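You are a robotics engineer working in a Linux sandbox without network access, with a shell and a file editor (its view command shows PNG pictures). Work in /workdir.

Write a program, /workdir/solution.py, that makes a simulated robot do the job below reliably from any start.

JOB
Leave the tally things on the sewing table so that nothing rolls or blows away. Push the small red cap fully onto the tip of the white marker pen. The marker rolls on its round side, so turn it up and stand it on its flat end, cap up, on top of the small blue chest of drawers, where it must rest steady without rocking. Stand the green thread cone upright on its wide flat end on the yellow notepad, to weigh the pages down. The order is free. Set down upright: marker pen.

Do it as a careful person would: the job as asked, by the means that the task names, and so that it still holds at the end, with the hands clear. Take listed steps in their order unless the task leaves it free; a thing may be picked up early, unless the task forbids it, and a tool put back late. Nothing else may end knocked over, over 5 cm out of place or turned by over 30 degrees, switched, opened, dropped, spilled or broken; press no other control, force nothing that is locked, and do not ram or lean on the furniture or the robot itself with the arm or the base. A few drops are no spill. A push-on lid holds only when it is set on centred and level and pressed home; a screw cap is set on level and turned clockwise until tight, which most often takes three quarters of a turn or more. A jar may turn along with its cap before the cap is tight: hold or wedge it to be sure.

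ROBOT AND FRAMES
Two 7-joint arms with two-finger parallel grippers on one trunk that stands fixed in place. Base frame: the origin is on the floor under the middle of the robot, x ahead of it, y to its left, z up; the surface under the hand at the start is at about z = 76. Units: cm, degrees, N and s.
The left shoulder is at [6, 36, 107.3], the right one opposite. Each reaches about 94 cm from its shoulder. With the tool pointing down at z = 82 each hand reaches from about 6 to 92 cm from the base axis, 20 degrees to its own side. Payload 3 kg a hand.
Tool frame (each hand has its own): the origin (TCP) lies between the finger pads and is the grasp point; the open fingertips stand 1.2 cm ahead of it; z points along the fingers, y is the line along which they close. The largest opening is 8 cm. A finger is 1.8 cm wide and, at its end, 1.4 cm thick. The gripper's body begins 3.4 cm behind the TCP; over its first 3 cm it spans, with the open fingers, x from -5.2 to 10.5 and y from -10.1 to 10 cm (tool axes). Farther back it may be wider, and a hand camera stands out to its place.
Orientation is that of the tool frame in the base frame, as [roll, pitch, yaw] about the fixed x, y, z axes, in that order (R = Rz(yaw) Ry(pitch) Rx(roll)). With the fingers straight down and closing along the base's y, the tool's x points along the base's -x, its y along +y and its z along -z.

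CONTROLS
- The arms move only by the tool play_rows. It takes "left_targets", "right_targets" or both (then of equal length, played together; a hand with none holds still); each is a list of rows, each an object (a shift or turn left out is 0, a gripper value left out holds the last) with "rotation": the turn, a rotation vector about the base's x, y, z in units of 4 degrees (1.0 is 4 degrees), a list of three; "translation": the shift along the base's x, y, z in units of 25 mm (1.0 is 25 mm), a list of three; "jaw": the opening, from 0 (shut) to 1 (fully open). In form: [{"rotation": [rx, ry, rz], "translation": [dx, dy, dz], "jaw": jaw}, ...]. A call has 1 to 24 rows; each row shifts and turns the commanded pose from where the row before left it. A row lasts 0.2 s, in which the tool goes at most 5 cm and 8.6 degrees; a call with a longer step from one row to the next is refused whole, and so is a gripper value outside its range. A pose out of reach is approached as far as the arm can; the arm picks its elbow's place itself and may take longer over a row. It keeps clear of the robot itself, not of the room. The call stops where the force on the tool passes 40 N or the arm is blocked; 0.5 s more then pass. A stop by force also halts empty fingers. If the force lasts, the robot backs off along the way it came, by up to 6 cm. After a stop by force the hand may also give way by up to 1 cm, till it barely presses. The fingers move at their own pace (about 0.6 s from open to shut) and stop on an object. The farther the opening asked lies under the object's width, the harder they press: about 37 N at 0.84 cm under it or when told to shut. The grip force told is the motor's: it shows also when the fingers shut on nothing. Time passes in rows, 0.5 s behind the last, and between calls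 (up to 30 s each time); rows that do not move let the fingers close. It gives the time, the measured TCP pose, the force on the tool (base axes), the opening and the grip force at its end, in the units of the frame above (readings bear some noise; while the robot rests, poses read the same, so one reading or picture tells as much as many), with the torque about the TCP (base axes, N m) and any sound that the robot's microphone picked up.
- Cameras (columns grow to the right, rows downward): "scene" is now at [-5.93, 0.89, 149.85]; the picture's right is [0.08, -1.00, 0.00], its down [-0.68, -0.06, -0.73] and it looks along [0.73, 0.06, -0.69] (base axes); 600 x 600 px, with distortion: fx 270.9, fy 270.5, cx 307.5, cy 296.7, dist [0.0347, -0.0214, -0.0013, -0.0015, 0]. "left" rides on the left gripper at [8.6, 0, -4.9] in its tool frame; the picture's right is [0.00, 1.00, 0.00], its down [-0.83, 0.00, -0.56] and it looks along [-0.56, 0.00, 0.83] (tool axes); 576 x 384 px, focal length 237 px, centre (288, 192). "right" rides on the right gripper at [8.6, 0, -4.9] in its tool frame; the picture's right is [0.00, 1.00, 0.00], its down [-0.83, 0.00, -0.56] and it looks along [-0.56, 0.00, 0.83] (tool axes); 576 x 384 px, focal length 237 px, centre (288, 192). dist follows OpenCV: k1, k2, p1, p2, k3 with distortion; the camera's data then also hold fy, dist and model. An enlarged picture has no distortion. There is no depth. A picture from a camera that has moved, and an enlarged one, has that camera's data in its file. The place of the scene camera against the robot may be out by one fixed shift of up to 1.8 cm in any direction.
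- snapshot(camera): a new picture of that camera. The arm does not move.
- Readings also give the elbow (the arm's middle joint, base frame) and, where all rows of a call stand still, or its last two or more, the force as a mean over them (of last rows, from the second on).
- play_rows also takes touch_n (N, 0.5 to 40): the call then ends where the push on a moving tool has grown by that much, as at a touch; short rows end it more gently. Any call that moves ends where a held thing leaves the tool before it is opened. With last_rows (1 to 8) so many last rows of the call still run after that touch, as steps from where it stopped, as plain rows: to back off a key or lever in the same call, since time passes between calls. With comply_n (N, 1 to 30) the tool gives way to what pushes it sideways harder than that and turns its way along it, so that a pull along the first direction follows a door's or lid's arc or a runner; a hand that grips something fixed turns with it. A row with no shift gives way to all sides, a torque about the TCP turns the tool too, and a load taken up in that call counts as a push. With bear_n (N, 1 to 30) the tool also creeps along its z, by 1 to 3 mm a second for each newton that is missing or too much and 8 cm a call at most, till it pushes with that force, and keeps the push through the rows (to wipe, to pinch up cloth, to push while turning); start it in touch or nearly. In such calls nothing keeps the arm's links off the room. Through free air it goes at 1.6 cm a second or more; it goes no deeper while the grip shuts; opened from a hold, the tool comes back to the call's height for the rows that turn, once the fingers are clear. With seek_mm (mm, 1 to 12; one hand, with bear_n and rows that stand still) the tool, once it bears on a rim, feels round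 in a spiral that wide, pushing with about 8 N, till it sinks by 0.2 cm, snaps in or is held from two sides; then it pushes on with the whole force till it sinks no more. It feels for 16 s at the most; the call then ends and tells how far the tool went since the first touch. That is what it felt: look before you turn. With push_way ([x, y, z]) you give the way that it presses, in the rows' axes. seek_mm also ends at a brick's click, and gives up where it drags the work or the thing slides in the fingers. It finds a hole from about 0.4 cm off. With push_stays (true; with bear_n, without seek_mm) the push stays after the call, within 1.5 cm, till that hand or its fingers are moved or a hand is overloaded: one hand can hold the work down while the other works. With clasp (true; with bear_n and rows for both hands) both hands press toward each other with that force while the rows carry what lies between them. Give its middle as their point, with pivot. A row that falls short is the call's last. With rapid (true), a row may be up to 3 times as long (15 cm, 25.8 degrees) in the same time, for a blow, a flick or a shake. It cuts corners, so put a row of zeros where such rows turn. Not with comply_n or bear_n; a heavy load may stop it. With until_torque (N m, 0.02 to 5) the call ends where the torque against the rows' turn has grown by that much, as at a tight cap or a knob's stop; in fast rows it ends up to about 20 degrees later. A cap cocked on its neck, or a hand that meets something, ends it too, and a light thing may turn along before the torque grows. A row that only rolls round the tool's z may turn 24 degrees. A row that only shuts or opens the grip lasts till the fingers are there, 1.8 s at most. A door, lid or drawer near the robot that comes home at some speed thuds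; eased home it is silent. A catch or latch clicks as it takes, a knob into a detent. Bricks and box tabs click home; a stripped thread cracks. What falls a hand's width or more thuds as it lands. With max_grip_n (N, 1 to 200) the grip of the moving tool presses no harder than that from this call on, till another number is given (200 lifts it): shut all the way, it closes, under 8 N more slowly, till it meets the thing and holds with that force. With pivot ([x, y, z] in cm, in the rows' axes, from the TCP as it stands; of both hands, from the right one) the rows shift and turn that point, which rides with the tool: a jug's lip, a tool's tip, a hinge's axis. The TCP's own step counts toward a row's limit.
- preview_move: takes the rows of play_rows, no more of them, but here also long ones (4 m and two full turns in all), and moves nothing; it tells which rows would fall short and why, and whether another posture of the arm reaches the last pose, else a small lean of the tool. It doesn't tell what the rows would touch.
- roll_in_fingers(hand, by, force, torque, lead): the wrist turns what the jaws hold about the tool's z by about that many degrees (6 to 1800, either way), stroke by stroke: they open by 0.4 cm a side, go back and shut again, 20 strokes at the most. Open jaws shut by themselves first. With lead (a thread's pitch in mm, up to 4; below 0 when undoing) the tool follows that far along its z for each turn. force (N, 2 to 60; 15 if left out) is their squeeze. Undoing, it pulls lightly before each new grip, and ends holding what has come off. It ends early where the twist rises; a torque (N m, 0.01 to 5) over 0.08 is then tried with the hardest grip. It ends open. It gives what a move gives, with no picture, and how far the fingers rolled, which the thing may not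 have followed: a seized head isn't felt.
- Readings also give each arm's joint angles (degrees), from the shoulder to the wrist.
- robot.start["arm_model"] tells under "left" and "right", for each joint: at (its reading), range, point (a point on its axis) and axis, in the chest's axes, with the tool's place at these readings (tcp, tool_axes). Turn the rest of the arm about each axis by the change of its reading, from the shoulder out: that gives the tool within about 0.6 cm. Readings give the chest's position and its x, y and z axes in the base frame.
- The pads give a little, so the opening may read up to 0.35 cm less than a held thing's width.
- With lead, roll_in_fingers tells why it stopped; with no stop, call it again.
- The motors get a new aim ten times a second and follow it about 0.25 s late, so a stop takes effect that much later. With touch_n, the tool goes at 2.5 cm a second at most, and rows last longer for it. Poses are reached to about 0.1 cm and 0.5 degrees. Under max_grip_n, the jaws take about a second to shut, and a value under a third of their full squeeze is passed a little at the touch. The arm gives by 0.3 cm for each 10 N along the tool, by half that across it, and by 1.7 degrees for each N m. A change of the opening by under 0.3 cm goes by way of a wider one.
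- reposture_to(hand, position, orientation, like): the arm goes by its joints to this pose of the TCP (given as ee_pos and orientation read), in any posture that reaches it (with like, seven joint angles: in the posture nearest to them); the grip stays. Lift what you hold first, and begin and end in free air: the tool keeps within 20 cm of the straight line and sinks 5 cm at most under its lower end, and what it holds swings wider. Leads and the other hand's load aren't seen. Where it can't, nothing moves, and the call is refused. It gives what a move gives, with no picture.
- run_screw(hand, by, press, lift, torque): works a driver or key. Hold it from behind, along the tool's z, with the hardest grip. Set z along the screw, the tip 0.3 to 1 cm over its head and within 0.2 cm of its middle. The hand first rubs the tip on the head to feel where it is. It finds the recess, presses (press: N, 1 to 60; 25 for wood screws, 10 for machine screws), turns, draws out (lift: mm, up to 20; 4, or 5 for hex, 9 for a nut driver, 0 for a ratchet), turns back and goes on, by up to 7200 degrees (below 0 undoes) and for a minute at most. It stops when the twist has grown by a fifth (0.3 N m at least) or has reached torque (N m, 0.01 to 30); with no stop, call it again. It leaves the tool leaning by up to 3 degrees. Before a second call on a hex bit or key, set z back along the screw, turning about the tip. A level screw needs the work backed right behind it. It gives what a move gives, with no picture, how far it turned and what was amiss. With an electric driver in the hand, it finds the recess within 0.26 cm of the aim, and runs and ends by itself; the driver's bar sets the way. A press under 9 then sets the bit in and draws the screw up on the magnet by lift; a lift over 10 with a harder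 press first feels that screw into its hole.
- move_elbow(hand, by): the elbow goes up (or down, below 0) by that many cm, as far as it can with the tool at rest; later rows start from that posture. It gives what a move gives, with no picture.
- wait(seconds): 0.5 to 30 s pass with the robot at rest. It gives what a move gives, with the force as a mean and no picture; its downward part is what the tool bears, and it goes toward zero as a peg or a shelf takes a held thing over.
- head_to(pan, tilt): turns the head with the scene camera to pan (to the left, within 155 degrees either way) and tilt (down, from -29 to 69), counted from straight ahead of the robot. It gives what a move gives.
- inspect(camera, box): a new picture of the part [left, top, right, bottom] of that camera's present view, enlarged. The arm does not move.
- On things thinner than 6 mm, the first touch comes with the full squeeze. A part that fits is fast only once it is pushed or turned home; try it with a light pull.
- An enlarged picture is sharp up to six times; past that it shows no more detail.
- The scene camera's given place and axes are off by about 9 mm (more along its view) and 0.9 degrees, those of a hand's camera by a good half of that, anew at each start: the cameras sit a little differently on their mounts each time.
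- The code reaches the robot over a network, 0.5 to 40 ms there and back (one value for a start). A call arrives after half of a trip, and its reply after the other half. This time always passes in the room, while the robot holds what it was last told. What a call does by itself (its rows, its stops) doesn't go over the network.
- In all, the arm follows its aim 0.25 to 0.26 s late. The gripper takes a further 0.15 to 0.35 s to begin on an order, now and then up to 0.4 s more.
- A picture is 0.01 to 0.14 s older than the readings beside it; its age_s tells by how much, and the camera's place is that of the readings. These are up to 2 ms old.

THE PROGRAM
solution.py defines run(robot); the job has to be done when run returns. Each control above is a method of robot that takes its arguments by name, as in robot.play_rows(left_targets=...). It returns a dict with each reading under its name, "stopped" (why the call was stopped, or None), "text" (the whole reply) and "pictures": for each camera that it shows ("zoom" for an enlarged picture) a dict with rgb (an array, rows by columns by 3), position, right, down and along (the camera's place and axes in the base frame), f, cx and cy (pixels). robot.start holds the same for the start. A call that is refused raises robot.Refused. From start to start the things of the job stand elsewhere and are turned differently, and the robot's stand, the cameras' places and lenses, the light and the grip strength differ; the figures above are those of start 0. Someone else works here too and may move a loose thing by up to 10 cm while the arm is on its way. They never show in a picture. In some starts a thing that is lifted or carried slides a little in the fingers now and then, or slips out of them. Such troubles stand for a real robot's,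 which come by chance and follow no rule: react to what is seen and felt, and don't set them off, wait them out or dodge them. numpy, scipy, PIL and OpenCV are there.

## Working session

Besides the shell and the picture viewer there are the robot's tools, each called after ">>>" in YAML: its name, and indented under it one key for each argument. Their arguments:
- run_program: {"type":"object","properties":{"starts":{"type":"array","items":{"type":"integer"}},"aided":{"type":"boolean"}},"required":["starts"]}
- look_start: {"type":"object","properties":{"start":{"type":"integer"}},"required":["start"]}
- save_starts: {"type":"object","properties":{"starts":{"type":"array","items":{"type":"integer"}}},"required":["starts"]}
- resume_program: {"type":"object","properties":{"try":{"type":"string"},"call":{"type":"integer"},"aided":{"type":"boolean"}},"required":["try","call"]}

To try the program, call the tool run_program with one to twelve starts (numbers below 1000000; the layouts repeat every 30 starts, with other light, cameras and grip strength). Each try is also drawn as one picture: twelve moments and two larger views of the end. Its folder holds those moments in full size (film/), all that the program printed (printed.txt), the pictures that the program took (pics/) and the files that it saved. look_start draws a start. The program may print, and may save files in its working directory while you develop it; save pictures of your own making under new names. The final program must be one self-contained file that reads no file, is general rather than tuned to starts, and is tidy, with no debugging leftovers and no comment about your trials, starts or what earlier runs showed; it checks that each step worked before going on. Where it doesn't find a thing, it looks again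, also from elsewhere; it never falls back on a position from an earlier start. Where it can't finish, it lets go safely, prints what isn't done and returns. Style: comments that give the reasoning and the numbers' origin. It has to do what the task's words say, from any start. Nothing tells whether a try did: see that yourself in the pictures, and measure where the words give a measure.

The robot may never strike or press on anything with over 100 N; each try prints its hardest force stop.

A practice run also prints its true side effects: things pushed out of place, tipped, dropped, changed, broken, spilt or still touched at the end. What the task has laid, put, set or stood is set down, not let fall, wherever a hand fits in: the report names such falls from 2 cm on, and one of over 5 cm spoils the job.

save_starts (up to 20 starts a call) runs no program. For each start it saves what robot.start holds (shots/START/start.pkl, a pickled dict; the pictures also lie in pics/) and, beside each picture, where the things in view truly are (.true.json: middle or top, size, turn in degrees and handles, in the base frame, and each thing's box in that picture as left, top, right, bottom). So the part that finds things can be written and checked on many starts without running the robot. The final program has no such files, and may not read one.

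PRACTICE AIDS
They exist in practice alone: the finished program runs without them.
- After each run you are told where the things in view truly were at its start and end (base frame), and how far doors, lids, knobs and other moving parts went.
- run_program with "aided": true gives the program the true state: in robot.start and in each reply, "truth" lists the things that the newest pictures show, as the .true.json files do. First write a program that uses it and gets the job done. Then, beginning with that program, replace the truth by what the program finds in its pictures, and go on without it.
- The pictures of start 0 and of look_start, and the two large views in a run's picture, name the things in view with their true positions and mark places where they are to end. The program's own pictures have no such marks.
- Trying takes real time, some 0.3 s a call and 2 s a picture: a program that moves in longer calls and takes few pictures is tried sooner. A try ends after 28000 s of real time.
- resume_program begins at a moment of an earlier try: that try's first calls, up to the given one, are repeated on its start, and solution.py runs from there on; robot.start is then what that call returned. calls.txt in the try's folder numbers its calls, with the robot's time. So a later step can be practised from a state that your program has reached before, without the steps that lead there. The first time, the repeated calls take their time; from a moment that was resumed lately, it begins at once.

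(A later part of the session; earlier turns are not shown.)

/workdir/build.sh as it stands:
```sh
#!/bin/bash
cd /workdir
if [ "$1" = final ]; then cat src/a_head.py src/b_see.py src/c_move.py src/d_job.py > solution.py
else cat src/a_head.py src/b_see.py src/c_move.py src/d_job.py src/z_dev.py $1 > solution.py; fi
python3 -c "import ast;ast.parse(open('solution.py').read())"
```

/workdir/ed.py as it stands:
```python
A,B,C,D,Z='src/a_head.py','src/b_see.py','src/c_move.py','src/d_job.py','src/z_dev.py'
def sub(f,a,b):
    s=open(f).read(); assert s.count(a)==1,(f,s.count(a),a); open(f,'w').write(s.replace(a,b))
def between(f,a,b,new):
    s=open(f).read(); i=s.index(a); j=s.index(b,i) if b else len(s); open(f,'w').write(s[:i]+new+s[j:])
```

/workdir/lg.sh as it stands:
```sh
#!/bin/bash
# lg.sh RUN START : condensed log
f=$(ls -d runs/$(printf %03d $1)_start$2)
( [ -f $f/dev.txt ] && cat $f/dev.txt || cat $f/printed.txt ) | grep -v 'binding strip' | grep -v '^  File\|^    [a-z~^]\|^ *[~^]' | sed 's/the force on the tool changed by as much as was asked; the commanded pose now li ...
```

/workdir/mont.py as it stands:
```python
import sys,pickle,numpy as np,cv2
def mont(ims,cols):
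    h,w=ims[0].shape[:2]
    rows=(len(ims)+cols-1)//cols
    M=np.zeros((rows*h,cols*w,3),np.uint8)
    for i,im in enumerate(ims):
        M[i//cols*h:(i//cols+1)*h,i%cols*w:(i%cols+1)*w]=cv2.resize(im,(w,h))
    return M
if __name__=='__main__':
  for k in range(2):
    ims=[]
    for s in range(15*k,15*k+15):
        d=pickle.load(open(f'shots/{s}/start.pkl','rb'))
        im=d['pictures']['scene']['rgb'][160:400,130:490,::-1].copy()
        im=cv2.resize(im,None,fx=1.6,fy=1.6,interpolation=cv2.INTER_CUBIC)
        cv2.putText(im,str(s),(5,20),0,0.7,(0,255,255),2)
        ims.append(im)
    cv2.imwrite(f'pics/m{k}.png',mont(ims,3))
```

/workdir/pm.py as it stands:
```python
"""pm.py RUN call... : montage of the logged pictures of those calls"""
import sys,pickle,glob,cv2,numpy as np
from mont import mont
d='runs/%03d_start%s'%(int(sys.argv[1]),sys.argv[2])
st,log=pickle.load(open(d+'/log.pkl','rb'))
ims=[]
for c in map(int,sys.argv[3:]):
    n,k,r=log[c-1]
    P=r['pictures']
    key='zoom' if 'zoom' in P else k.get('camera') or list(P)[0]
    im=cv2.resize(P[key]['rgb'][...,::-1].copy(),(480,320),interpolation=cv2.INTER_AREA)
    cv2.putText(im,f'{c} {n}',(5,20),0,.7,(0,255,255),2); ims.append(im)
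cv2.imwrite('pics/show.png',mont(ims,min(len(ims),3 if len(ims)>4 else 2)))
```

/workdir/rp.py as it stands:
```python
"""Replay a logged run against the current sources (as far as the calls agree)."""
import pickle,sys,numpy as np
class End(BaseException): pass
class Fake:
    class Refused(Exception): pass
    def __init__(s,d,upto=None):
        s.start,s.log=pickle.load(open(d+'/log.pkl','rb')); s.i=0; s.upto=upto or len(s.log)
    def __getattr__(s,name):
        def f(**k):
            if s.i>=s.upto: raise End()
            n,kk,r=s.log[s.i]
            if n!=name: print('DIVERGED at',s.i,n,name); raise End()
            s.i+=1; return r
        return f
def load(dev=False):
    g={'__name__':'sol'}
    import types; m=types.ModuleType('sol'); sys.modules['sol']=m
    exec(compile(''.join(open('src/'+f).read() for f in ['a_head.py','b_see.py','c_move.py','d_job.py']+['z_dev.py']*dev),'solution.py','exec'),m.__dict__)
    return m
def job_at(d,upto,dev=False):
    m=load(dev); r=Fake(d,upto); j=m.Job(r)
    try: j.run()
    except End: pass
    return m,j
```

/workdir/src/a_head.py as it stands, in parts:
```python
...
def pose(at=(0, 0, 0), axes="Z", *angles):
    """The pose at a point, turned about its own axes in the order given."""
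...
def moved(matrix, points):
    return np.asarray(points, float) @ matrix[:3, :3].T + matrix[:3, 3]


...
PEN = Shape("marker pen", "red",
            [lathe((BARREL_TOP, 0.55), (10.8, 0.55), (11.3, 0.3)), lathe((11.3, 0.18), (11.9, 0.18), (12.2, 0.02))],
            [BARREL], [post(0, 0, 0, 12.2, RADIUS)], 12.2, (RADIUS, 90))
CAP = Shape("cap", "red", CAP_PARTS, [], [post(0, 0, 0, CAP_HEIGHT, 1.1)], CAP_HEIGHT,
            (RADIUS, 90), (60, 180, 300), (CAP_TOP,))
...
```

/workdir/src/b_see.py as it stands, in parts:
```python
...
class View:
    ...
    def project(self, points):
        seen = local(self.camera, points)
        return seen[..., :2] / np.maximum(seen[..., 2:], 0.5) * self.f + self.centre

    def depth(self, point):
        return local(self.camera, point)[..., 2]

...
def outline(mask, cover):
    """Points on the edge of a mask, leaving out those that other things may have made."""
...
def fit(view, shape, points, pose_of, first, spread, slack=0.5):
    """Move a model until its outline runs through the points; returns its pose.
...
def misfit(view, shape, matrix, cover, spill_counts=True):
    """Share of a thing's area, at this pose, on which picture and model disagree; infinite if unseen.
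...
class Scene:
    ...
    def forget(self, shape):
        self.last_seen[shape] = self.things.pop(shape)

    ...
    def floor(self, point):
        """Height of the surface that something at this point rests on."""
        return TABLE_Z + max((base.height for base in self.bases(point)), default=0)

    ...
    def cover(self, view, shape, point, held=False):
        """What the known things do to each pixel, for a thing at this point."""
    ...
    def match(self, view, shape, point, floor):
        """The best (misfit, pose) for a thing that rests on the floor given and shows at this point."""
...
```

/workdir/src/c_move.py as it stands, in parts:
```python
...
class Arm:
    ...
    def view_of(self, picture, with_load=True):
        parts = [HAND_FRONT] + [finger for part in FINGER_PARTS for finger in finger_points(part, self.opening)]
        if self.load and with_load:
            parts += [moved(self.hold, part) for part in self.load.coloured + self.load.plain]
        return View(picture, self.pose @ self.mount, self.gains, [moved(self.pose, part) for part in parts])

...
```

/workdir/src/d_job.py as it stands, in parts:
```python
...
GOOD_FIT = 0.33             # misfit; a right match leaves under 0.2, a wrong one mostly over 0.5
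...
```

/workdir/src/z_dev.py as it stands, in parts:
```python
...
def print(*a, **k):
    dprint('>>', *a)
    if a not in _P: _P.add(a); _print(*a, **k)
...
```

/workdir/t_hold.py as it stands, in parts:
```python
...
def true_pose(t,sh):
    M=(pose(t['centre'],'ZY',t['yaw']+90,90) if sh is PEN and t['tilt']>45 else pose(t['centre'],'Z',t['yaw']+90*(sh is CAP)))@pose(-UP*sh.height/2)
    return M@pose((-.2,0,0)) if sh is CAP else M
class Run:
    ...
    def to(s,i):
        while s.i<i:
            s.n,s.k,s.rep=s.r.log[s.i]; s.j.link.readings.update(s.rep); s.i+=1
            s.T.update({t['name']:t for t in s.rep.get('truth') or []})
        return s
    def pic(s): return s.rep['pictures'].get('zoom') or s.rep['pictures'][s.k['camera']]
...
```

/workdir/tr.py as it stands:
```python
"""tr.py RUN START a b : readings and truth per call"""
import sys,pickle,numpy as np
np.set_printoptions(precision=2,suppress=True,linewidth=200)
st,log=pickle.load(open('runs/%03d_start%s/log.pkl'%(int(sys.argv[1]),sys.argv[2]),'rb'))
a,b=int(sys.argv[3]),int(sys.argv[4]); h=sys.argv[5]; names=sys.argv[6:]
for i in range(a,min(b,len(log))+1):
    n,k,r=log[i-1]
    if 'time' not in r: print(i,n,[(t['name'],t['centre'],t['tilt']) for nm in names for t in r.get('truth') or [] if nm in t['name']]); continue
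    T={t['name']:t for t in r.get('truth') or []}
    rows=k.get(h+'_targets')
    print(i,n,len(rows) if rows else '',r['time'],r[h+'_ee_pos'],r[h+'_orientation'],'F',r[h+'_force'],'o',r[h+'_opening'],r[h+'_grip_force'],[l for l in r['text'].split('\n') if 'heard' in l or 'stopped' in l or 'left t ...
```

View /workdir/pics/show.png

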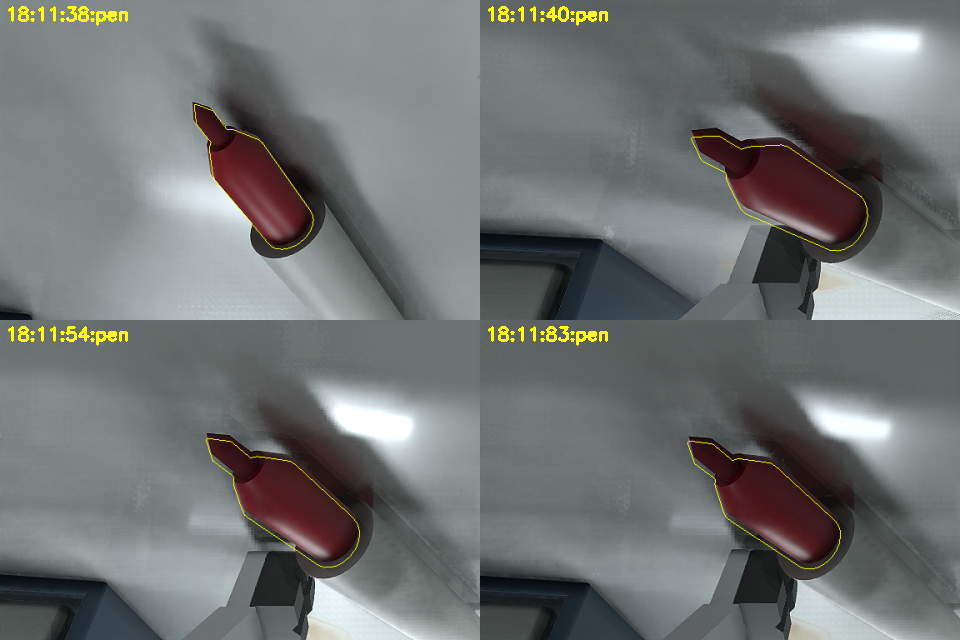

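```bash
cd /workdir && cat > t_mask.py <<'EOF'
"""variants of the red mask on the logged close-ups"""
from t_hold import *
import collections
def mk(gate_share,rel):
    def mask(self,colour):
        r,g,b=np.moveaxis(self.image,-1,0); st=r-np.maximum(g,b); gate=st>np.maximum(gate_share*r,12)
        if rel:
            n=int(self.f/12)|1; gate&=st>rel*cv2.dilate(np.where(gate,st,0),np.ones((n,n)))
        inside=cv2.dilate(np.where(gate,st,0),np.ones((5,5))); return (inside>0)&(st>.5*inside)
    return mask
V={'now':mk(.25,0),'g35':mk(.35,0),'r30':mk(.25,.3),'r40':mk(.25,.4),'g33r33':mk(.33,.33)}
res=collections.defaultdict(list)
for d in sys.argv[1:]:
    R=Run(d); txt=open(d+'/dev.txt').read()
    import re
    for c,nm in re.findall(r'#(\d+) focus \S+ (marker pen|cap) ',txt):
        R.to(int(c)); sh=PEN if nm!='cap' else CAP; t=R.T['marker pen' if sh is PEN else 'marker cap']
        if R.n!='inspect' or 2<t['tilt']<88 or sh is CAP and t['tilt']>2: continue
        arm=R.arm(); v=arm.view_of(R.pic()); sc=R.j.scene; M=true_pose(t,sh); p=moved(M,sh.middle)
        for k,f in V.items():
            cache=f(v,'red'); v.masks['red']=cache; sc.things={sh:M}
            cov=sc.cover(v,sh,p); pts=outline(cache,cov); pts=pts[np.linalg.norm(pts-v.project(p),axis=1)<1.3*np.ptp(sh.coloured[0],axis=0).max()*v.f/v.depth(p)]
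            po=lambda x: pose((x[0],x[1],0))@pose(p,'Z',x[2])@pose(-p)@M
            X=fit(v,sh,pts,po,(0,0,0),(5,5,40),.15)
            res[nm,'L' if t['tilt']>45 else 'S',k].append((misfit(v,sh,X,cov),np.linalg.norm(moved(X,sh.middle)-p)))
for k,v in sorted(res.items()):
    a=np.array(v); a=a[np.isfinite(a[:,0])]; print(k,len(a),np.percentile(a[:,0],[50,90,97,100]),np.percentile(a[:,1],[50,90,100]))
EOF
export OMP_NUM_THREADS=1; time python3 t_mask.py runs/018_start{5,11,12,13,14,15} runs/017_start{3,6,7,8,9,10}
```

```text
('cap', 'S', 'g33r33') 41 [0.03 0.13 0.15 0.16] [0.09 0.15 0.22]
('cap', 'S', 'g35') 41 [0.03 0.13 0.16 0.17] [0.09 0.15 0.22]
('cap', 'S', 'now') 41 [0.02 0.07 0.1  0.11] [0.08 0.15 0.22]
('cap', 'S', 'r30') 41 [0.02 0.07 0.11 0.12] [0.08 0.15 0.22]
('cap', 'S', 'r40') 41 [0.02 0.09 0.14 0.15] [0.09 0.15 0.23]
('marker pen', 'L', 'g33r33') 56 [0.04 0.16 0.27 0.29] [0.1  0.19 0.24]
('marker pen', 'L', 'g35') 56 [0.03 0.16 0.27 0.27] [0.1  0.19 0.25]
('marker pen', 'L', 'now') 56 [0.03 0.18 0.33 0.33] [0.1  0.2  0.28]
('marker pen', 'L', 'r30') 56 [0.04 0.18 0.33 0.34] [0.1  0.21 0.27]
('marker pen', 'L', 'r40') 56 [0.05 0.17 0.32 0.33] [0.1  0.21 0.26]
('marker pen', 'S', 'g33r33') 24 [ 0.05  7.49 10.56 10.66] [0.1  0.13 0.15]
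('marker pen', 'S', 'g35') 24 [ 0.04  7.49 10.63 10.73] [0.09 0.13 0.15]
('marker pen', 'S', 'now') 24 [ 0.04  7.64 10.77 10.93] [0.1  0.13 0.14]
('marker pen', 'S', 'r30') 24 [ 0.05  7.6  10.68 10.75] [0.1  0.13 0.14]
('marker pen', 'S', 'r40') 24 [ 0.06  7.59 10.62 10.66] [0.1  0.13 0.15]
real	1m24.791s
user	0m58.359s
sys	0m25.005s
```

```bash
cd /workdir && cat > /tmp/e6.py <<'EOF'
from ed import *
between(D, "        error, matrix = self.scene.match(view, shape, point, self.scene.floor(point))", "    def nearest_arms", '''        error, matrix = self.scene.match(view, shape, point, self.scene.floor(point))
        # The glossy table mirrors things and so widens their outlines; a match just where it was expected may be poorer.
        if error < GOOD_FIT or error < 1.7 * GOOD_FIT and np.linalg.norm(moved(matrix, shape.middle) - point) < 0.4:
            self.scene.things[shape] = matrix
            return True
        self.scene.forget(shape)
        return False

''')
EOF
python3 /tmp/e6.py && ./build.sh
```

```text
(no output)
```

>>> run_program:
  starts: [15,16,17,18,19,20,21,22]
  aided: true

```text
start 15: the program ran to its end; ended at 190 s after 109 calls; force stops 0; side effects: none; picture: runs/019_start15/film.png
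truly, at the start (base frame, cm): marker pen middle [66.9, 35.9, 76.9], turned 124.0 degrees; small parts chest middle [86.1, 26.6, 82.1], turned -106.0 degrees; green thread cone middle [62.0, -15.0, 82.0], turned 180.0 degrees; tally pad middle [81.4, -15.7, 76.4], turned 162.0 degrees; marker cap middle [63.0, 24.8, 78.3], turned 180.0 degrees; red thread cone middle [78.5, 1.0, 89.0], turned 180.0 degrees; upper parts drawer middle [85.9, 25.9, 83.7], slid to 0.0 (shut 0.0, open 11.0); spare presser foot middle [82.5, 25.5, 78.1], turned -106.0 degrees; lower parts drawer middle [85.9, 25.9, 77.9], slid to 0.0 (shut 0.0, open 11.0); handwheel middle [93.3, 24.5, 96.2], turned to 0.0 degrees (shut 0.0, open 360.0)
truly, at the end (base frame, cm): marker pen middle [86.3, 26.5, 94.3], turned -143.0 degrees; small parts chest middle [86.1, 26.6, 82.1], turned -106.0 degrees; green thread cone middle [81.6, -15.0, 82.8], turned 135.0 degrees; tally pad middle [81.4, -15.7, 76.4], turned 162.0 degrees; marker cap middle [86.1, 26.4, 99.3], turned 115.0 degrees; red thread cone middle [78.5, 1.0, 89.0], turned 180.0 degrees; upper parts drawer middle [85.9, 25.9, 83.7], slid to 0.0 (shut 0.0, open 11.0); handwheel middle [93.3, 24.5, 96.2], turned to 0.0 degrees (shut 0.0, open 360.0)
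truly, parts that move: upper parts drawer slides from 0 (shut) to 110 (open) mm: 0 at the start, 0 to 0 on the way, 0 at the end; lower parts drawer slides from 0 (shut) to 110 (open) mm: 0 at the start, 0 to 0 on the way, 0 at the end; handwheel turns from 0 (shut) to 360 (open) degrees: 0 at the start, 0 to 0 on the way, 0 at the end; bobbin winder latch turns from -35 (shut) to 10 (open) degrees: -35 at the start, -35 to -35 on the way, -35 at the end; reverse lever turns from 0 (shut) to 25 (open) degrees: -0 at the start, -0 to -0 on the way, -0 at the end; stitch length dial turns from -105 (shut) to 105 (open) degrees: -15 at the start, -15 to -15 on the way, -15 at the end; power switch turns from -40 (shut) to 40 (open) degrees: 40 at the start, 40 to 40 on the way, 40 at the end
Done.

start 16: the program ran to its end; ended at 192 s after 112 calls; force stops 0; side effects: none; picture: runs/019_start16/film.png
truly, at the start (base frame, cm): marker pen middle [66.8, 30.9, 76.9], turned 124.0 degrees; small parts chest middle [87.2, 23.1, 82.1], turned 168.0 degrees; green thread cone middle [63.6, -31.5, 82.0], turned -135.0 degrees; tally pad middle [84.1, -18.6, 76.4], turned 13.0 degrees; red thread cone middle [78.5, -4.0, 89.0], turned -180.0 degrees; marker cap middle [63.0, 19.8, 78.3], turned -180.0 degrees; handwheel middle [93.3, 19.5, 96.2], turned to 0.0 degrees (shut 0.0, open 360.0); upper parts drawer middle [86.5, 23.3, 83.7], slid to 0.0 (shut 0.0, open 11.0); bobbin winder latch middle [98.3, 16.9, 102.0], turned to -35.0 degrees (shut -35.0, open 10.0); lower parts drawer middle [86.5, 23.3, 77.9], slid to 0.0 (shut 0.0, open 11.0); stitch length dial middle [101.5, 25.7, 92.8], turned to -15.0 degrees (shut -105.0, open 105.0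); reverse lever middle [101.2, 26.1, 86.8], turned to -0.0 degrees (shut 0.0, open 25.0)
truly, at the end (base frame, cm): marker pen middle [87.3, 22.7, 94.3], turned 147.0 degrees; small parts chest middle [87.2, 23.1, 82.1], turned 168.0 degrees; green thread cone middle [84.1, -19.4, 82.8], turned -180.0 degrees; tally pad middle [84.1, -18.6, 76.4], turned 13.0 degrees; marker cap middle [87.1, 22.7, 99.3], turned 110.0 degrees; red thread cone middle [78.5, -4.0, 89.0], turned -180.0 degrees; handwheel middle [93.3, 19.5, 96.2], turned to 0.0 degrees (shut 0.0, open 360.0); speed dial middle [98.9, 23.6, 103.7], turned to 0.0 degrees (shut -90.0, open 90.0); upper parts drawer middle [86.5, 23.3, 83.7], slid to 0.0 (shut 0.0, open 11.0); bobbin winder latch middle [98.3, 16.9, 102.0], turned to -35.0 degrees (shut -35.0, open 10.0); bobbin winder spindle middle [101.5, 17.4, 101.4], turned to 0.0 degrees (shut 0.0, open 360.0); lower parts drawer middle [86.5, 23.3, 77.9], slid to 0.0 (shut 0.0, open 11.0); stitch length dial middle [101.5, 25.7, 92.8], turned to -15.0 degrees (shut -105.0, open 105.0)
truly, parts that move: handwheel turns from 0 (shut) to 360 (open) degrees: 0 at the start, 0 to 0 on the way, 0 at the end; upper parts drawer slides from 0 (shut) to 110 (open) mm: 0 at the start, 0 to 0 on the way, 0 at the end; bobbin winder latch turns from -35 (shut) to 10 (open) degrees: -35 at the start, -35 to -35 on the way, -35 at the end; lower parts drawer slides from 0 (shut) to 110 (open) mm: 0 at the start, 0 to 0 on the way, 0 at the end; stitch length dial turns from -105 (shut) to 105 (open) degrees: -15 at the start, -15 to -15 on the way, -15 at the end; reverse lever turns from 0 (shut) to 25 (open) degrees: -0 at the start, -0 to -0 on the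 way, -0 at the end; power switch turns from -40 (shut) to 40 (open) degrees: 40 at the start, 40 to 40 on the way, 40 at the end; speed dial turns from -90 (shut) to 90 (open) degrees: 0 at the start, 0 to 0 on the way, 0 at the end
Done.

start 17: the program ran to its end; ended at 188 s after 108 calls; force stops 0; side effects: none; picture: runs/019_start17/film.png
truly, at the start (base frame, cm): marker pen middle [61.9, 30.9, 76.9], turned 124.0 degrees; small parts chest middle [76.6, 11.4, 82.1], turned -14.0 degrees; green thread cone middle [70.6, -32.1, 82.0], turned 46.0 degrees; tally pad middle [92.9, -29.4, 76.4], turned -93.0 degrees; marker cap middle [58.0, 19.8, 78.3], turned 180.0 degrees; red thread cone middle [73.5, -4.0, 89.0], turned 180.0 degrees; handwheel middle [88.3, 19.5, 96.2], turned to 0.0 degrees (shut 0.0, open 360.0); bobbin winder latch middle [93.3, 16.9, 102.0], turned to -35.0 degrees (shut -35.0, open 10.0); stitch length dial middle [96.5, 25.6, 92.8], turned to -15.0 degrees (shut -105.0, open 105.0)
truly, at the end (base frame, cm): marker pen middle [76.5, 11.4, 94.3], turned -89.0 degrees; small parts chest middle [76.6, 11.4, 82.1], turned -14.0 degrees; green thread cone middle [91.7, -29.5, 82.8], turned 1.0 degrees; tally pad middle [92.9, -29.4, 76.4], turned -93.0 degrees; marker cap middle [76.7, 11.3, 99.3], turned -129.0 degrees; red thread cone middle [73.5, -4.0, 89.0], turned 180.0 degrees; handwheel middle [88.3, 19.5, 96.2], turned to 0.0 degrees (shut 0.0, open 360.0); bobbin winder latch middle [93.3, 16.9, 102.0], turned to -35.0 degrees (shut -35.0, open 10.0)
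truly, parts that move: handwheel turns from 0 (shut) to 360 (open) degrees: 0 at the start, 0 to 0 on the way, 0 at the end; bobbin winder latch turns from -35 (shut) to 10 (open) degrees: -35 at the start, -35 to -35 on the way, -35 at the end; stitch length dial turns from -105 (shut) to 105 (open) degrees: -15 at the start, -15 to -15 on the way, -15 at the end; lower parts drawer slides from 0 (shut) to 110 (open) mm: 0 at the start, 0 to 0 on the way, 0 at the end; upper parts drawer slides from 0 (shut) to 110 (open) mm: 0 at the start, 0 to 0 on the way, 0 at the end; reverse lever turns from 0 (shut) to 25 (open) degrees: -0 at the start, -0 to -0 on the way, -0 at the end; power switch turns from -40 (shut) to 40 (open) degrees: 40 at the start, 40 to 40 on the way, 40 at the end; speed dial turns from -90 (shut) to 90 (open) degrees: 0 at the start, 0 to 0 on the way, 0 at the end
Done.

start 18: the program ran to its end; ended at 268 s after 160 calls; force stops 0; side effects: none; picture: runs/019_start18/film.png
truly, at the start (base frame, cm): marker pen middle [61.9, 30.9, 76.9], turned 124.0 degrees; small parts chest middle [81.8, 18.2, 82.1], turned -87.0 degrees; green thread cone middle [59.0, -28.0, 82.0], turned 91.0 degrees; tally pad middle [79.0, -21.3, 76.4], turned 1.0 degrees; marker cap middle [58.0, 19.8, 78.3], turned 180.0 degrees; handwheel middle [88.3, 19.5, 96.2], turned to 0.0 degrees (shut 0.0, open 360.0); upper parts drawer middle [81.8, 17.4, 83.7], slid to 0.0 (shut 0.0, open 11.0); red thread cone middle [73.5, -4.0, 89.0], turned 180.0 degrees; lower parts drawer middle [81.8, 17.4, 77.9], slid to 0.0 (shut 0.0, open 11.0); stitch length dial middle [96.5, 25.6, 92.8], turned to -15.0 degrees (shut -105.0, open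 105.0); reverse lever middle [96.3, 26.0, 86.8], turned to -0.0 degrees (shut 0.0, open 25.0)
truly, at the end (base frame, cm): marker pen middle [81.7, 18.1, 94.3], turned 127.0 degrees; small parts chest middle [81.8, 18.2, 82.1], turned -87.0 degrees; green thread cone middle [79.0, -22.3, 82.8], turned -38.0 degrees; tally pad middle [79.0, -21.3, 76.4], turned 1.0 degrees; marker cap middle [81.6, 18.1, 99.3], turned 109.0 degrees; handwheel middle [88.3, 19.5, 96.2], turned to 0.0 degrees (shut 0.0, open 360.0); upper parts drawer middle [81.8, 17.4, 83.7], slid to 0.0 (shut 0.0, open 11.0); red thread cone middle [73.5, -4.0, 89.0], turned 180.0 degrees; lower parts drawer middle [81.8, 17.4, 77.9], slid to 0.0 (shut 0.0, open 11.0); stitch length dial middle [96.5, 25.6, 92.8], turned to -15.0 degrees (shut -105.0, open 105.0); reverse lever middle [96.3, 26.0, 86.8], turned to -0.0 degrees (shut 0.0, open 25.0)
truly, parts that move: handwheel turns from 0 (shut) to 360 (open) degrees: 0 at the start, 0 to 0 on the way, 0 at the end; upper parts drawer slides from 0 (shut) to 110 (open) mm: 0 at the start, 0 to 0 on the way, 0 at the end; lower parts drawer slides from 0 (shut) to 110 (open) mm: 0 at the start, 0 to 0 on the way, 0 at the end; stitch length dial turns from -105 (shut) to 105 (open) degrees: -15 at the start, -15 to -15 on the way, -15 at the end; reverse lever turns from 0 (shut) to 25 (open) degrees: -0 at the start, -0 to -0 on the way, -0 at the end; power switch turns from -40 (shut) to 40 (open) degrees: 40 at the start, 40 to 40 on the way, 40 at the end; bobbin winder latch turns from -35 (shut) to 10 (open) degrees: -35 at the start, -35 to -35 on the way, -35 at the end
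Setback: the green cone is no longer in the fingers.
Done.
#19 SLIP green cone by [ -6.18 -11.66   5.97] z [58.8, -26.1, 78.6] tilt 95 open 0.01 F 29.1 t=35.7
#42 SLIP green cone by [-2.16 -2.6   9.7 ] z [62.6, -25.3, 78.6] tilt 95 open 0.0 F 27.9 t=69.3

start 19: the program ran to its end; ended at 193 s after 112 calls; force stops 0; side effects: none; picture: runs/019_start19/film.png
truly, at the start (base frame, cm): marker pen middle [61.8, 25.9, 76.9], turned 124.0 degrees; small parts chest middle [71.9, 7.6, 82.1], turned -105.0 degrees; green thread cone middle [56.6, -20.9, 82.0], turned -180.0 degrees; tally pad middle [78.5, -31.8, 76.4], turned -160.0 degrees; marker cap middle [58.0, 14.8, 78.3], turned -180.0 degrees; red thread cone middle [73.5, -9.0, 89.0], turned -180.0 degrees; upper parts drawer middle [71.7, 6.9, 83.7], slid to 0.0 (shut 0.0, open 11.0); lower parts drawer middle [71.7, 6.9, 77.9], slid to 0.0 (shut 0.0, open 11.0); handwheel middle [88.3, 14.5, 96.2], turned to 0.0 degrees (shut 0.0, open 360.0)
truly, at the end (base frame, cm): marker pen middle [71.9, 7.3, 94.3], turned 145.0 degrees; small parts chest middle [71.9, 7.6, 82.1], turned -105.0 degrees; green thread cone middle [78.7, -30.6, 82.8], turned 135.0 degrees; tally pad middle [78.5, -31.8, 76.4], turned -160.0 degrees; marker cap middle [71.8, 7.1, 99.3], turned 162.0 degrees; red thread cone middle [73.5, -9.0, 89.0], turned -180.0 degrees; upper parts drawer middle [71.7, 6.9, 83.7], slid to 0.0 (shut 0.0, open 11.0); lower parts drawer middle [71.7, 6.9, 77.9], slid to 0.0 (shut 0.0, open 11.0); handwheel middle [88.3, 14.5, 96.2], turned to 0.0 degrees (shut 0.0, open 360.0)
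truly, parts that move: upper parts drawer slides from 0 (shut) to 110 (open) mm: 0 at the start, 0 to 0 on the way, 0 at the end; lower parts drawer slides from 0 (shut) to 110 (open) mm: 0 at the start, 0 to 0 on the way, 0 at the end; handwheel turns from 0 (shut) to 360 (open) degrees: 0 at the start, 0 to 0 on the way, 0 at the end; reverse lever turns from 0 (shut) to 25 (open) degrees: -0 at the start, -0 to -0 on the way, -0 at the end; stitch length dial turns from -105 (shut) to 105 (open) degrees: -15 at the start, -15 to -15 on the way, -15 at the end; power switch turns from -40 (shut) to 40 (open) degrees: 40 at the start, 40 to 40 on the way, 40 at the end
Done.

start 20: the program ran to its end; ended at 315 s after 180 calls; force stops 0; side effects: none; picture: runs/019_start20/film.png
truly, at the start (base frame, cm): marker pen middle [61.9, 35.9, 76.9], turned 124.0 degrees; small parts chest middle [79.1, 14.9, 82.1], turned 84.0 degrees; green thread cone middle [56.1, -12.8, 82.0], turned -30.0 degrees; tally pad middle [92.0, -22.2, 76.4], turned -85.0 degrees; red thread cone middle [73.5, 1.0, 89.0], turned 180.0 degrees; marker cap middle [58.0, 24.8, 78.3], turned 180.0 degrees; handwheel middle [88.3, 24.5, 96.2], turned to 0.0 degrees (shut 0.0, open 360.0)
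truly, at the end (base frame, cm): marker pen middle [79.4, 15.1, 94.3], turned -73.0 degrees; small parts chest middle [79.1, 14.9, 82.1], turned 84.0 degrees; green thread cone middle [91.0, -22.3, 82.8], turned -103.0 degrees; tally pad middle [92.0, -22.2, 76.4], turned -85.0 degrees; red thread cone middle [73.5, 1.0, 89.0], turned 180.0 degrees; marker cap middle [79.3, 14.9, 99.3], turned 164.0 degrees; handwheel middle [88.3, 24.5, 96.2], turned to 0.0 degrees (shut 0.0, open 360.0)
truly, parts that move: handwheel turns from 0 (shut) to 360 (open) degrees: 0 at the start, 0 to 0 on the way, 0 at the end; upper parts drawer slides from 0 (shut) to 110 (open) mm: 0 at the start, 0 to 0 on the way, 0 at the end; lower parts drawer slides from 0 (shut) to 110 (open) mm: 0 at the start, 0 to 0 on the way, 0 at the end; bobbin winder latch turns from -35 (shut) to 10 (open) degrees: -35 at the start, -35 to -35 on the way, -35 at the end; reverse lever turns from 0 (shut) to 25 (open) degrees: -0 at the start, -0 to -0 on the way, -0 at the end; stitch length dial turns from -105 (shut) to 105 (open) degrees: -15 at the start, -15 to -15 on the way, -15 at the end; needle lamp switch turns from -40 (shut) to 40 (open) degrees: -40 at the start, -40 to -40 on the way, -40 at the end; bobbin winder spindle turns from 0 (shut) to 360 (open) degrees: 0 at the start, 0 to 0 on the way, 0 at the end
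Setback: the green cone is no longer in the fingers.
Setback: the cap is no longer in the fingers.
Done.
#14 SLIP green cone by [-4.03 -0.19  3.28] z [56.9, -12.5, 82.0] tilt 0 open 0.02 F 24.7 t=32.2
#95 SLIP cap by [ 2.65 -0.98 14.5 ] z [61.0, 27.1, 77.9] tilt 61 open 0.0 F 27.9 t=168.5
#96 SLIP cap by [ 0.29 -0.01  1.06] z [61.0, 27.2, 76.8] tilt 90 open 0.0 F 28.5 t=169.3
#117 SLIP cap by [-4.1  3.9 14.5] z [57.3, 25.4, 77.4] tilt 86 open 0.01 F 28.0 t=209.2

start 21: the program ran to its end; ended at 268 s after 160 calls; force stops 0; side effects: none; picture: runs/019_start21/film.png
truly, at the start (base frame, cm): marker pen middle [61.9, 30.9, 76.9], turned 124.0 degrees; small parts chest middle [79.3, 12.4, 82.1], turned 120.0 degrees; green thread cone middle [59.4, -34.6, 82.0], turned -171.0 degrees; tally pad middle [81.4, -25.8, 76.4], turned -86.0 degrees; marker cap middle [58.0, 19.8, 78.3], turned 180.0 degrees; upper parts drawer middle [78.9, 13.0, 83.7], slid to 0.0 (shut 0.0, open 11.0); red thread cone middle [73.5, -4.0, 89.0], turned 180.0 degrees; handwheel middle [88.3, 19.5, 96.2], turned to 0.0 degrees (shut 0.0, open 360.0); lower parts drawer middle [78.9, 13.0, 77.9], slid to 0.0 (shut 0.0, open 11.0); bobbin winder latch middle [93.3, 16.9, 102.0], turned to -35.0 degrees (shut -35.0, open 10.0); stitch length dial middle [96.5, 25.6, 92.8], turned to -15.0 degrees (shut -105.0, open 105.0)
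truly, at the end (base frame, cm): marker pen middle [79.8, 12.3, 94.3], turned -114.0 degrees; small parts chest middle [79.3, 12.4, 82.1], turned 120.0 degrees; green thread cone middle [80.2, -25.9, 82.8], turned 148.0 degrees; tally pad middle [81.4, -25.8, 76.4], turned -86.0 degrees; marker cap middle [79.9, 12.2, 99.3], turned -127.0 degrees; upper parts drawer middle [78.9, 13.0, 83.7], slid to 0.0 (shut 0.0, open 11.0); red thread cone middle [73.5, -4.0, 89.0], turned 180.0 degrees; handwheel middle [88.3, 19.5, 96.2], turned to 0.0 degrees (shut 0.0, open 360.0); lower parts drawer middle [78.9, 13.0, 77.9], slid to 0.0 (shut 0.0, open 11.0); bobbin winder latch middle [93.3, 16.9, 102.0], turned to -35.0 degrees (shut -35.0, open 10.0); stitch length dial middle [96.5, 25.6, 92.8], turned to -15.0 degrees (shut -105.0, open 105.0)
truly, parts that move: upper parts drawer slides from 0 (shut) to 110 (open) mm: 0 at the start, 0 to 0 on the way, 0 at the end; handwheel turns from 0 (shut) to 360 (open) degrees: 0 at the start, 0 to 0 on the way, 0 at the end; lower parts drawer slides from 0 (shut) to 110 (open) mm: 0 at the start, 0 to 0 on the way, 0 at the end; bobbin winder latch turns from -35 (shut) to 10 (open) degrees: -35 at the start, -35 to -35 on the way, -35 at the end; stitch length dial turns from -105 (shut) to 105 (open) degrees: -15 at the start, -15 to -15 on the way, -15 at the end; reverse lever turns from 0 (shut) to 25 (open) degrees: -0 at the start, -0 to -0 on the way, -0 at the end; needle lamp switch turns from -40 (shut) to 40 (open) degrees: -40 at the start, -40 to -40 on the way, -40 at the end; power switch turns from -40 (shut) to 40 (open) degrees: 40 at the start, 40 to 40 on the way, 40 at the end
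Setback: the green cone is no longer in the fingers.
Setback: the marker pen is no longer in the fingers.
Done.
#29 SLIP green cone by [-4.01 -0.87  3.42] z [60.5, -34.7, 82.0] tilt 0 open 0.0 F 18.9 t=55.4
#75 SLIP marker pen by [ 1.68 -0.16  6.61] z [62.2, 31.2, 76.9] tilt 90 open 0.0 F 25.7 t=129.6

start 22: the program ran to its end; ended at 470 s after 336 calls; force stops 0; side effects: none; picture: runs/019_start22/film.png
truly, at the start (base frame, cm): marker pen middle [61.9, 30.9, 76.9], turned 124.0 degrees; small parts chest middle [71.1, 12.9, 82.1], turned 165.0 degrees; green thread cone middle [57.4, -26.6, 82.0], turned 175.0 degrees; tally pad middle [96.3, -30.5, 76.4], turned 89.0 degrees; marker cap middle [58.0, 19.8, 78.3], turned 180.0 degrees; upper parts drawer middle [70.4, 13.1, 83.7], slid to 0.0 (shut 0.0, open 11.0); red thread cone middle [73.5, -4.0, 89.0], turned 180.0 degrees; handwheel middle [88.3, 19.5, 96.2], turned to 0.0 degrees (shut 0.0, open 360.0); lower parts drawer middle [70.4, 13.1, 77.9], slid to 0.0 (shut 0.0, open 11.0); bobbin winder latch middle [93.3, 16.9, 102.0], turned to -35.0 degrees (shut -35.0, open 10.0); stitch length dial middle [96.5, 25.6, 92.8], turned to -15.0 degrees (shut -105.0, open 105.0); reverse lever middle [96.3, 26.0, 86.8], turned to -0.0 degrees (shut 0.0, open 25.0)
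truly, at the end (base frame, cm): marker pen middle [58.2, 32.8, 82.1], turned -120.0 degrees; small parts chest middle [71.1, 12.9, 82.1], turned 165.0 degrees; green thread cone middle [89.5, -30.5, 82.8], turned 100.0 degrees; tally pad middle [96.3, -30.5, 76.4], turned 89.0 degrees; marker cap middle [58.4, 33.7, 89.4], turned -89.0 degrees; upper parts drawer middle [70.4, 13.1, 83.7], slid to 0.0 (shut 0.0, open 11.0); handwheel middle [88.3, 19.5, 96.2], turned to 0.0 degrees (shut 0.0, open 360.0); red thread cone middle [73.5, -4.0, 89.0], turned 180.0 degrees; lower parts drawer middle [70.4, 13.1, 77.9], slid to 0.0 (shut 0.0, open 11.0); bobbin winder latch middle [93.3, 16.9, 102.0], turned to -35.0 degrees (shut -35.0, open 10.0); stitch length dial middle [96.5, 25.6, 92.8], turned to -15.0 degrees (shut -105.0, open 105.0); bobbin winder spindle middle [96.5, 17.4, 101.4], turned to 0.0 degrees (shut 0.0, open 360.0); reverse lever middle [96.3, 26.0, 86.8], turned to -0.0 degrees (shut 0.0, open 25.0)
truly, parts that move: upper parts drawer slides from 0 (shut) to 110 (open) mm: 0 at the start, 0 to 0 on the way, 0 at the end; handwheel turns from 0 (shut) to 360 (open) degrees: 0 at the start, 0 to 0 on the way, 0 at the end; lower parts drawer slides from 0 (shut) to 110 (open) mm: 0 at the start, 0 to 0 on the way, 0 at the end; bobbin winder latch turns from -35 (shut) to 10 (open) degrees: -35 at the start, -35 to -35 on the way, -35 at the end; stitch length dial turns from -105 (shut) to 105 (open) degrees: -15 at the start, -15 to -15 on the way, -15 at the end; reverse lever turns from 0 (shut) to 25 (open) degrees: -0 at the start, -0 to -0 on the way, -0 at the end; bobbin winder spindle turns from 0 (shut) to 360 (open) degrees: 0 at the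 start, 0 to 0 on the way, 0 at the end; power switch turns from -40 (shut) to 40 (open) degrees: 40 at the start, 40 to 40 on the way, 40 at the end
Setback: the robot refused play_rows: 32 is not a number from 1 to 30.
Setback: no hand can take the cap where it has to go.
Setback: the marker pen is nowhere to be seen on the table.
Setback: no hand can take the marker pen where it has to go.
Not done: the marker does not stand capped on the chest.
#42 MOVED marker pen [61.9, 30.9, 76.9] 124.0 -> [61.7, 31.9, 76.9] 89.0 tilt 90 t=74.8
```

```bash
cd /workdir && ./lg.sh 19 22 170 | grep -v ' look ' | sed -n 17,72p
```

```text
 #34 travel 0.1s left #0 [ 59.97 31.93 91. -0.97 0. -25. ] q [ 6 10 -3 145 -12 1 13] t=62.3
 #36 focus 0.5s marker pen True [-0.09 0.02] tilt 90.0/90 at [61.9, 30.9, 76.9]
 #36 plan 3.0s left marker pen [(-1, -25), (11, -25), (-1, -12), (11, -25), (-1, -18), (11, -18)]
 #37 travel 0.1s left #0 [ 60.07 31.82 84.01 -0.63 0. -25. ] q [ 11 21 -8 143 -13 -9 16] t=67.4
 #38 focus 0.4s marker pen True [-0.14 0.04] tilt 90.0/90 at [61.9, 30.9, 76.9]
 #40 focus 0.4s marker pen True [-0.22 0.02] tilt 90.0/90 at [61.9, 30.9, 76.9]
 #42 MOVED marker pen [61.9, 30.9, 76.9] 124.0 -> [61.7, 31.9, 76.9] 89.0 tilt 90 t=74.8
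 #44 check_hold 0.7s marker pen along 4.79 off [0.3 0. 0.62] ang 64.2 0.2 clipy 0.12 open 1.61 [-0.12 -0.03 0.01] tilt 89.3/90 at [61.7, 31.8, 79.5]
#44 take 8.8s 
 #52 travel 0.2s left #0 [57.97 33.45 83.29 90. 0.2 64.18] q [-21 33 7 119 62 71 30] t=86.2
 #53 check_hold 0.1s marker pen along 4.84 off [ 0.33 -0. 0.68] ang 63.9 0.0 clipy 0.10 open 1.61 [ 0.01 -0.02 0.02] tilt 0.6/0 at [58.0, 32.7, 84.5]
 #56 STOP stopped in row 15 (left hand): TOUCH []
 #61 focus 0.4s marker pen True [ 0.09 -0.05] tilt 0.0/0 at [58.0, 32.8, 82.1]
#61 set_down 1.5s 
 #61 plan 4.3s left cap [(-180, 45), (-180, 45), (-165, 45), (0, -25), (-165, 45), (-165, 60)]
 #63 travel 0.4s left #0 [ 53. 20.05 91. -180. 0. 45. ] q [ -4 5 20 142 -131 16 -38] t=110.8
 #65 focus 1.0s cap True [ 0.19 -0.13 0.05] tilt 0.0/0 at [58.0, 19.8, 78.3]
 #65 plan 5.0s left cap [(-180, 45), (-165, 45), (-180, 45), (-165, 45), (-165, 60), (120, 30)]
 #66 travel 0.1s left #0 [ 53.57 19.86 83.37 -179.97 0.07 44.9 ] q [ -7 18 24 139 -140 27 -30] t=118.9
 #67 focus 1.0s cap True [0.21 0.02 0.05] tilt 0.0/0 at [58.0, 19.8, 78.3]
 #69 focus 1.1s cap True [0.04 0.02 0.05] tilt 0.0/0 at [58.0, 19.8, 78.3]
 #73 check_hold 0.7s cap along 4.36 off [-0.58 -0.16 -0.41] ang 35.3 0.2 clipy 0.99 open 2.09 [-0.57 0. -1.96] tilt 9.5/1 at [58.1, 20.1, 80.8]
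 #75 check_hold 0.8s cap along 4.35 off [-0.57 -0.18 -0.41] ang 35.4 0.3 clipy 1.00 open 2.09 [-0.55 -0. -1.95] tilt 9.4/0 at [58.1, 20.2, 82.9]
#75 take 14.8s 
#84 travel 0.2s left #0 [ 57.99 33.64 94.62 -90.17 0.25 35.2 ] q [ -4 11 16 126 -44 61 -49] t=141.5
#85 travel 0.0s left #0 [ 57.99 32.4 94.62 -90.17 0.25 35.2 ] q [ -3 11 17 125 -44 62 -49] t=142.4
#87 check_hold 0.8s cap along 4.35 off [-0.56 -0.14 -0.4 ] ang 35.5 0.1 clipy 0.99 open 2.09 [ 0.04 -0.81 -1.8 ] tilt 0.2/10 at [58.0, 32.5, 94.4]
#87 focus 0.4s marker pen True [0.11 0.14] tilt 0.0/0 at [58.0, 32.8, 82.1]
#89 slip_on 0.0s True pen [58.0, 32.8, 82.1] 0 cap [58.3, 33.7, 90.5]
>> Setback: the robot refused play_rows: 32 is not a number from 1 to 30.
 #91 check_hold 0.7s cap along 4.32 off [-0.55 -0.15 -0.39] ang 35.5 0.0 clipy 0.99 open 2.09 [ 0.07 -0.79 -1.76] tilt 0.6/9 at [58.6, 33.6, 89.5]
 #92 STOP stopped in row 2 (left hand): TOUCH []
 #94 STOP stopped in row 2 (left hand): TOUCH []
 #97 give_up_load 0.1s 
#97 recover 5.2s 
 #98 travel 0.2s left #0 [ 57.37 34.05 103. -24.5 0. 15. ] q [ -8 5 12 117 -6 73 -17] t=169.7
#100 peer 1.5s 
 #102 travel 0.2s right #0 [ 87.79 -19.74 103. 25.5 0. -15. ] q [ 10 55 2 43 3 68 -16] t=174.2
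#103 peer 0.9s 
 #104 travel 0.1s right #0 [ 75.23 -23.68 103. 50.5 0. -15. ] q [ 0 24 10 95 8 51 -47] t=177.0
#105 peer 1.0s 
 #106 travel 0.1s left #0 [ 68.92 36.4 103. 0.5 0. 15. ] q [-7 26 8 86 -3 83 3] t=179.4
#108 peer 1.4s 
 #108 plan 0.3s right cap []
 #108 plan 0.3s left cap []
 #108 peer 0.1s 
 #110 travel 0.1s right #0 [ 87.8 -19.74 103. 25.5 0. -15. ] q [ 9 54 2 45 3 66 -16] t=184.1
 #111 peer 0.9s 
 #112 travel 0.1s right #0 [ 75.24 -23.67 103. 50.5 0. -15. ] q [ -1 24 10 95 8 51 -47] t=187.2
 #113 peer 1.0s 
 #114 travel 0.0s left #0 [ 68.86 36.34 103. 0.5 0. 15. ] q [-7 26 8 86 -3 83 2] t=189.5
 #116 peer 1.4s 
 #116 plan 0.4s right cap []
 #116 plan 0.3s left cap []
>> Setback: no hand can take the cap where it has to go.
#116 recover 0.0s 
```

```bash
cd /workdir && python3 pm.py 19 22 65 67 69 73 87 91; python3 tr.py 19 22 68 73 left cap | cut -c1-200; python3 tr.py 19 22 88 90 left cap | cut -c1-200
```

```text
68 play_rows 13 123.0 [57.54, 20.1, 78.95] [180.0, -44.8, 0.1] F [-0.3, 0.5, -0.4] o 4.55 0.1 [] [('marker cap', [58.0, 19.8, 78.3], 0)]
69 inspect [('marker cap', [58.0, 19.8, 78.3], 0)]
70 play_rows 6 125.9 [57.83, 20.09, 78.5] [179.9, -44.8, 0.1] F [-0.3, -0.4, -0.1] o 4.55 0.1 [] [('marker cap', [58.0, 19.8, 78.3], 0)]
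71 play_rows 3 127.4 [57.85, 20.09, 78.52] [179.9, -44.9, 0.1] F [0.6, -0.5, 1.1] o 2.09 38.0 [] [('marker cap', [58.0, 20.1, 78.3], 1)]
72 play_rows 3 128.5 [57.93, 20.1, 80.95] [179.9, -44.8, 0.1] F [0.0, -0.6, 0.0] o 2.09 37.7 [] [('marker cap', [58.1, 20.1, 80.8], 1)]
73 inspect [('marker cap', [58.1, 20.1, 80.8], 1)]
88 play_rows 4 145.2 [58.3, 33.62, 93.2] [179.8, -35.8, 89.9] F [-0.6, 0.5, -0.6] o 2.09 37.7 [] [('marker cap', [58.3, 33.7, 93.0], 9)]
89 play_rows 18 149.3 [58.35, 33.57, 90.68] [179.8, -35.8, 89.9] F [0.2, -0.1, -0.3] o 2.09 38.2 [] [('marker cap', [58.3, 33.7, 90.5], 9)]
90 play_rows 24 154.6 [58.64, 33.49, 89.72] [179.5, -35.9, 90.1] F [-0.5, 0.8, 22.6] o 2.09 38.6 [] [('marker cap', [58.6, 33.6, 89.5], 9)]
```

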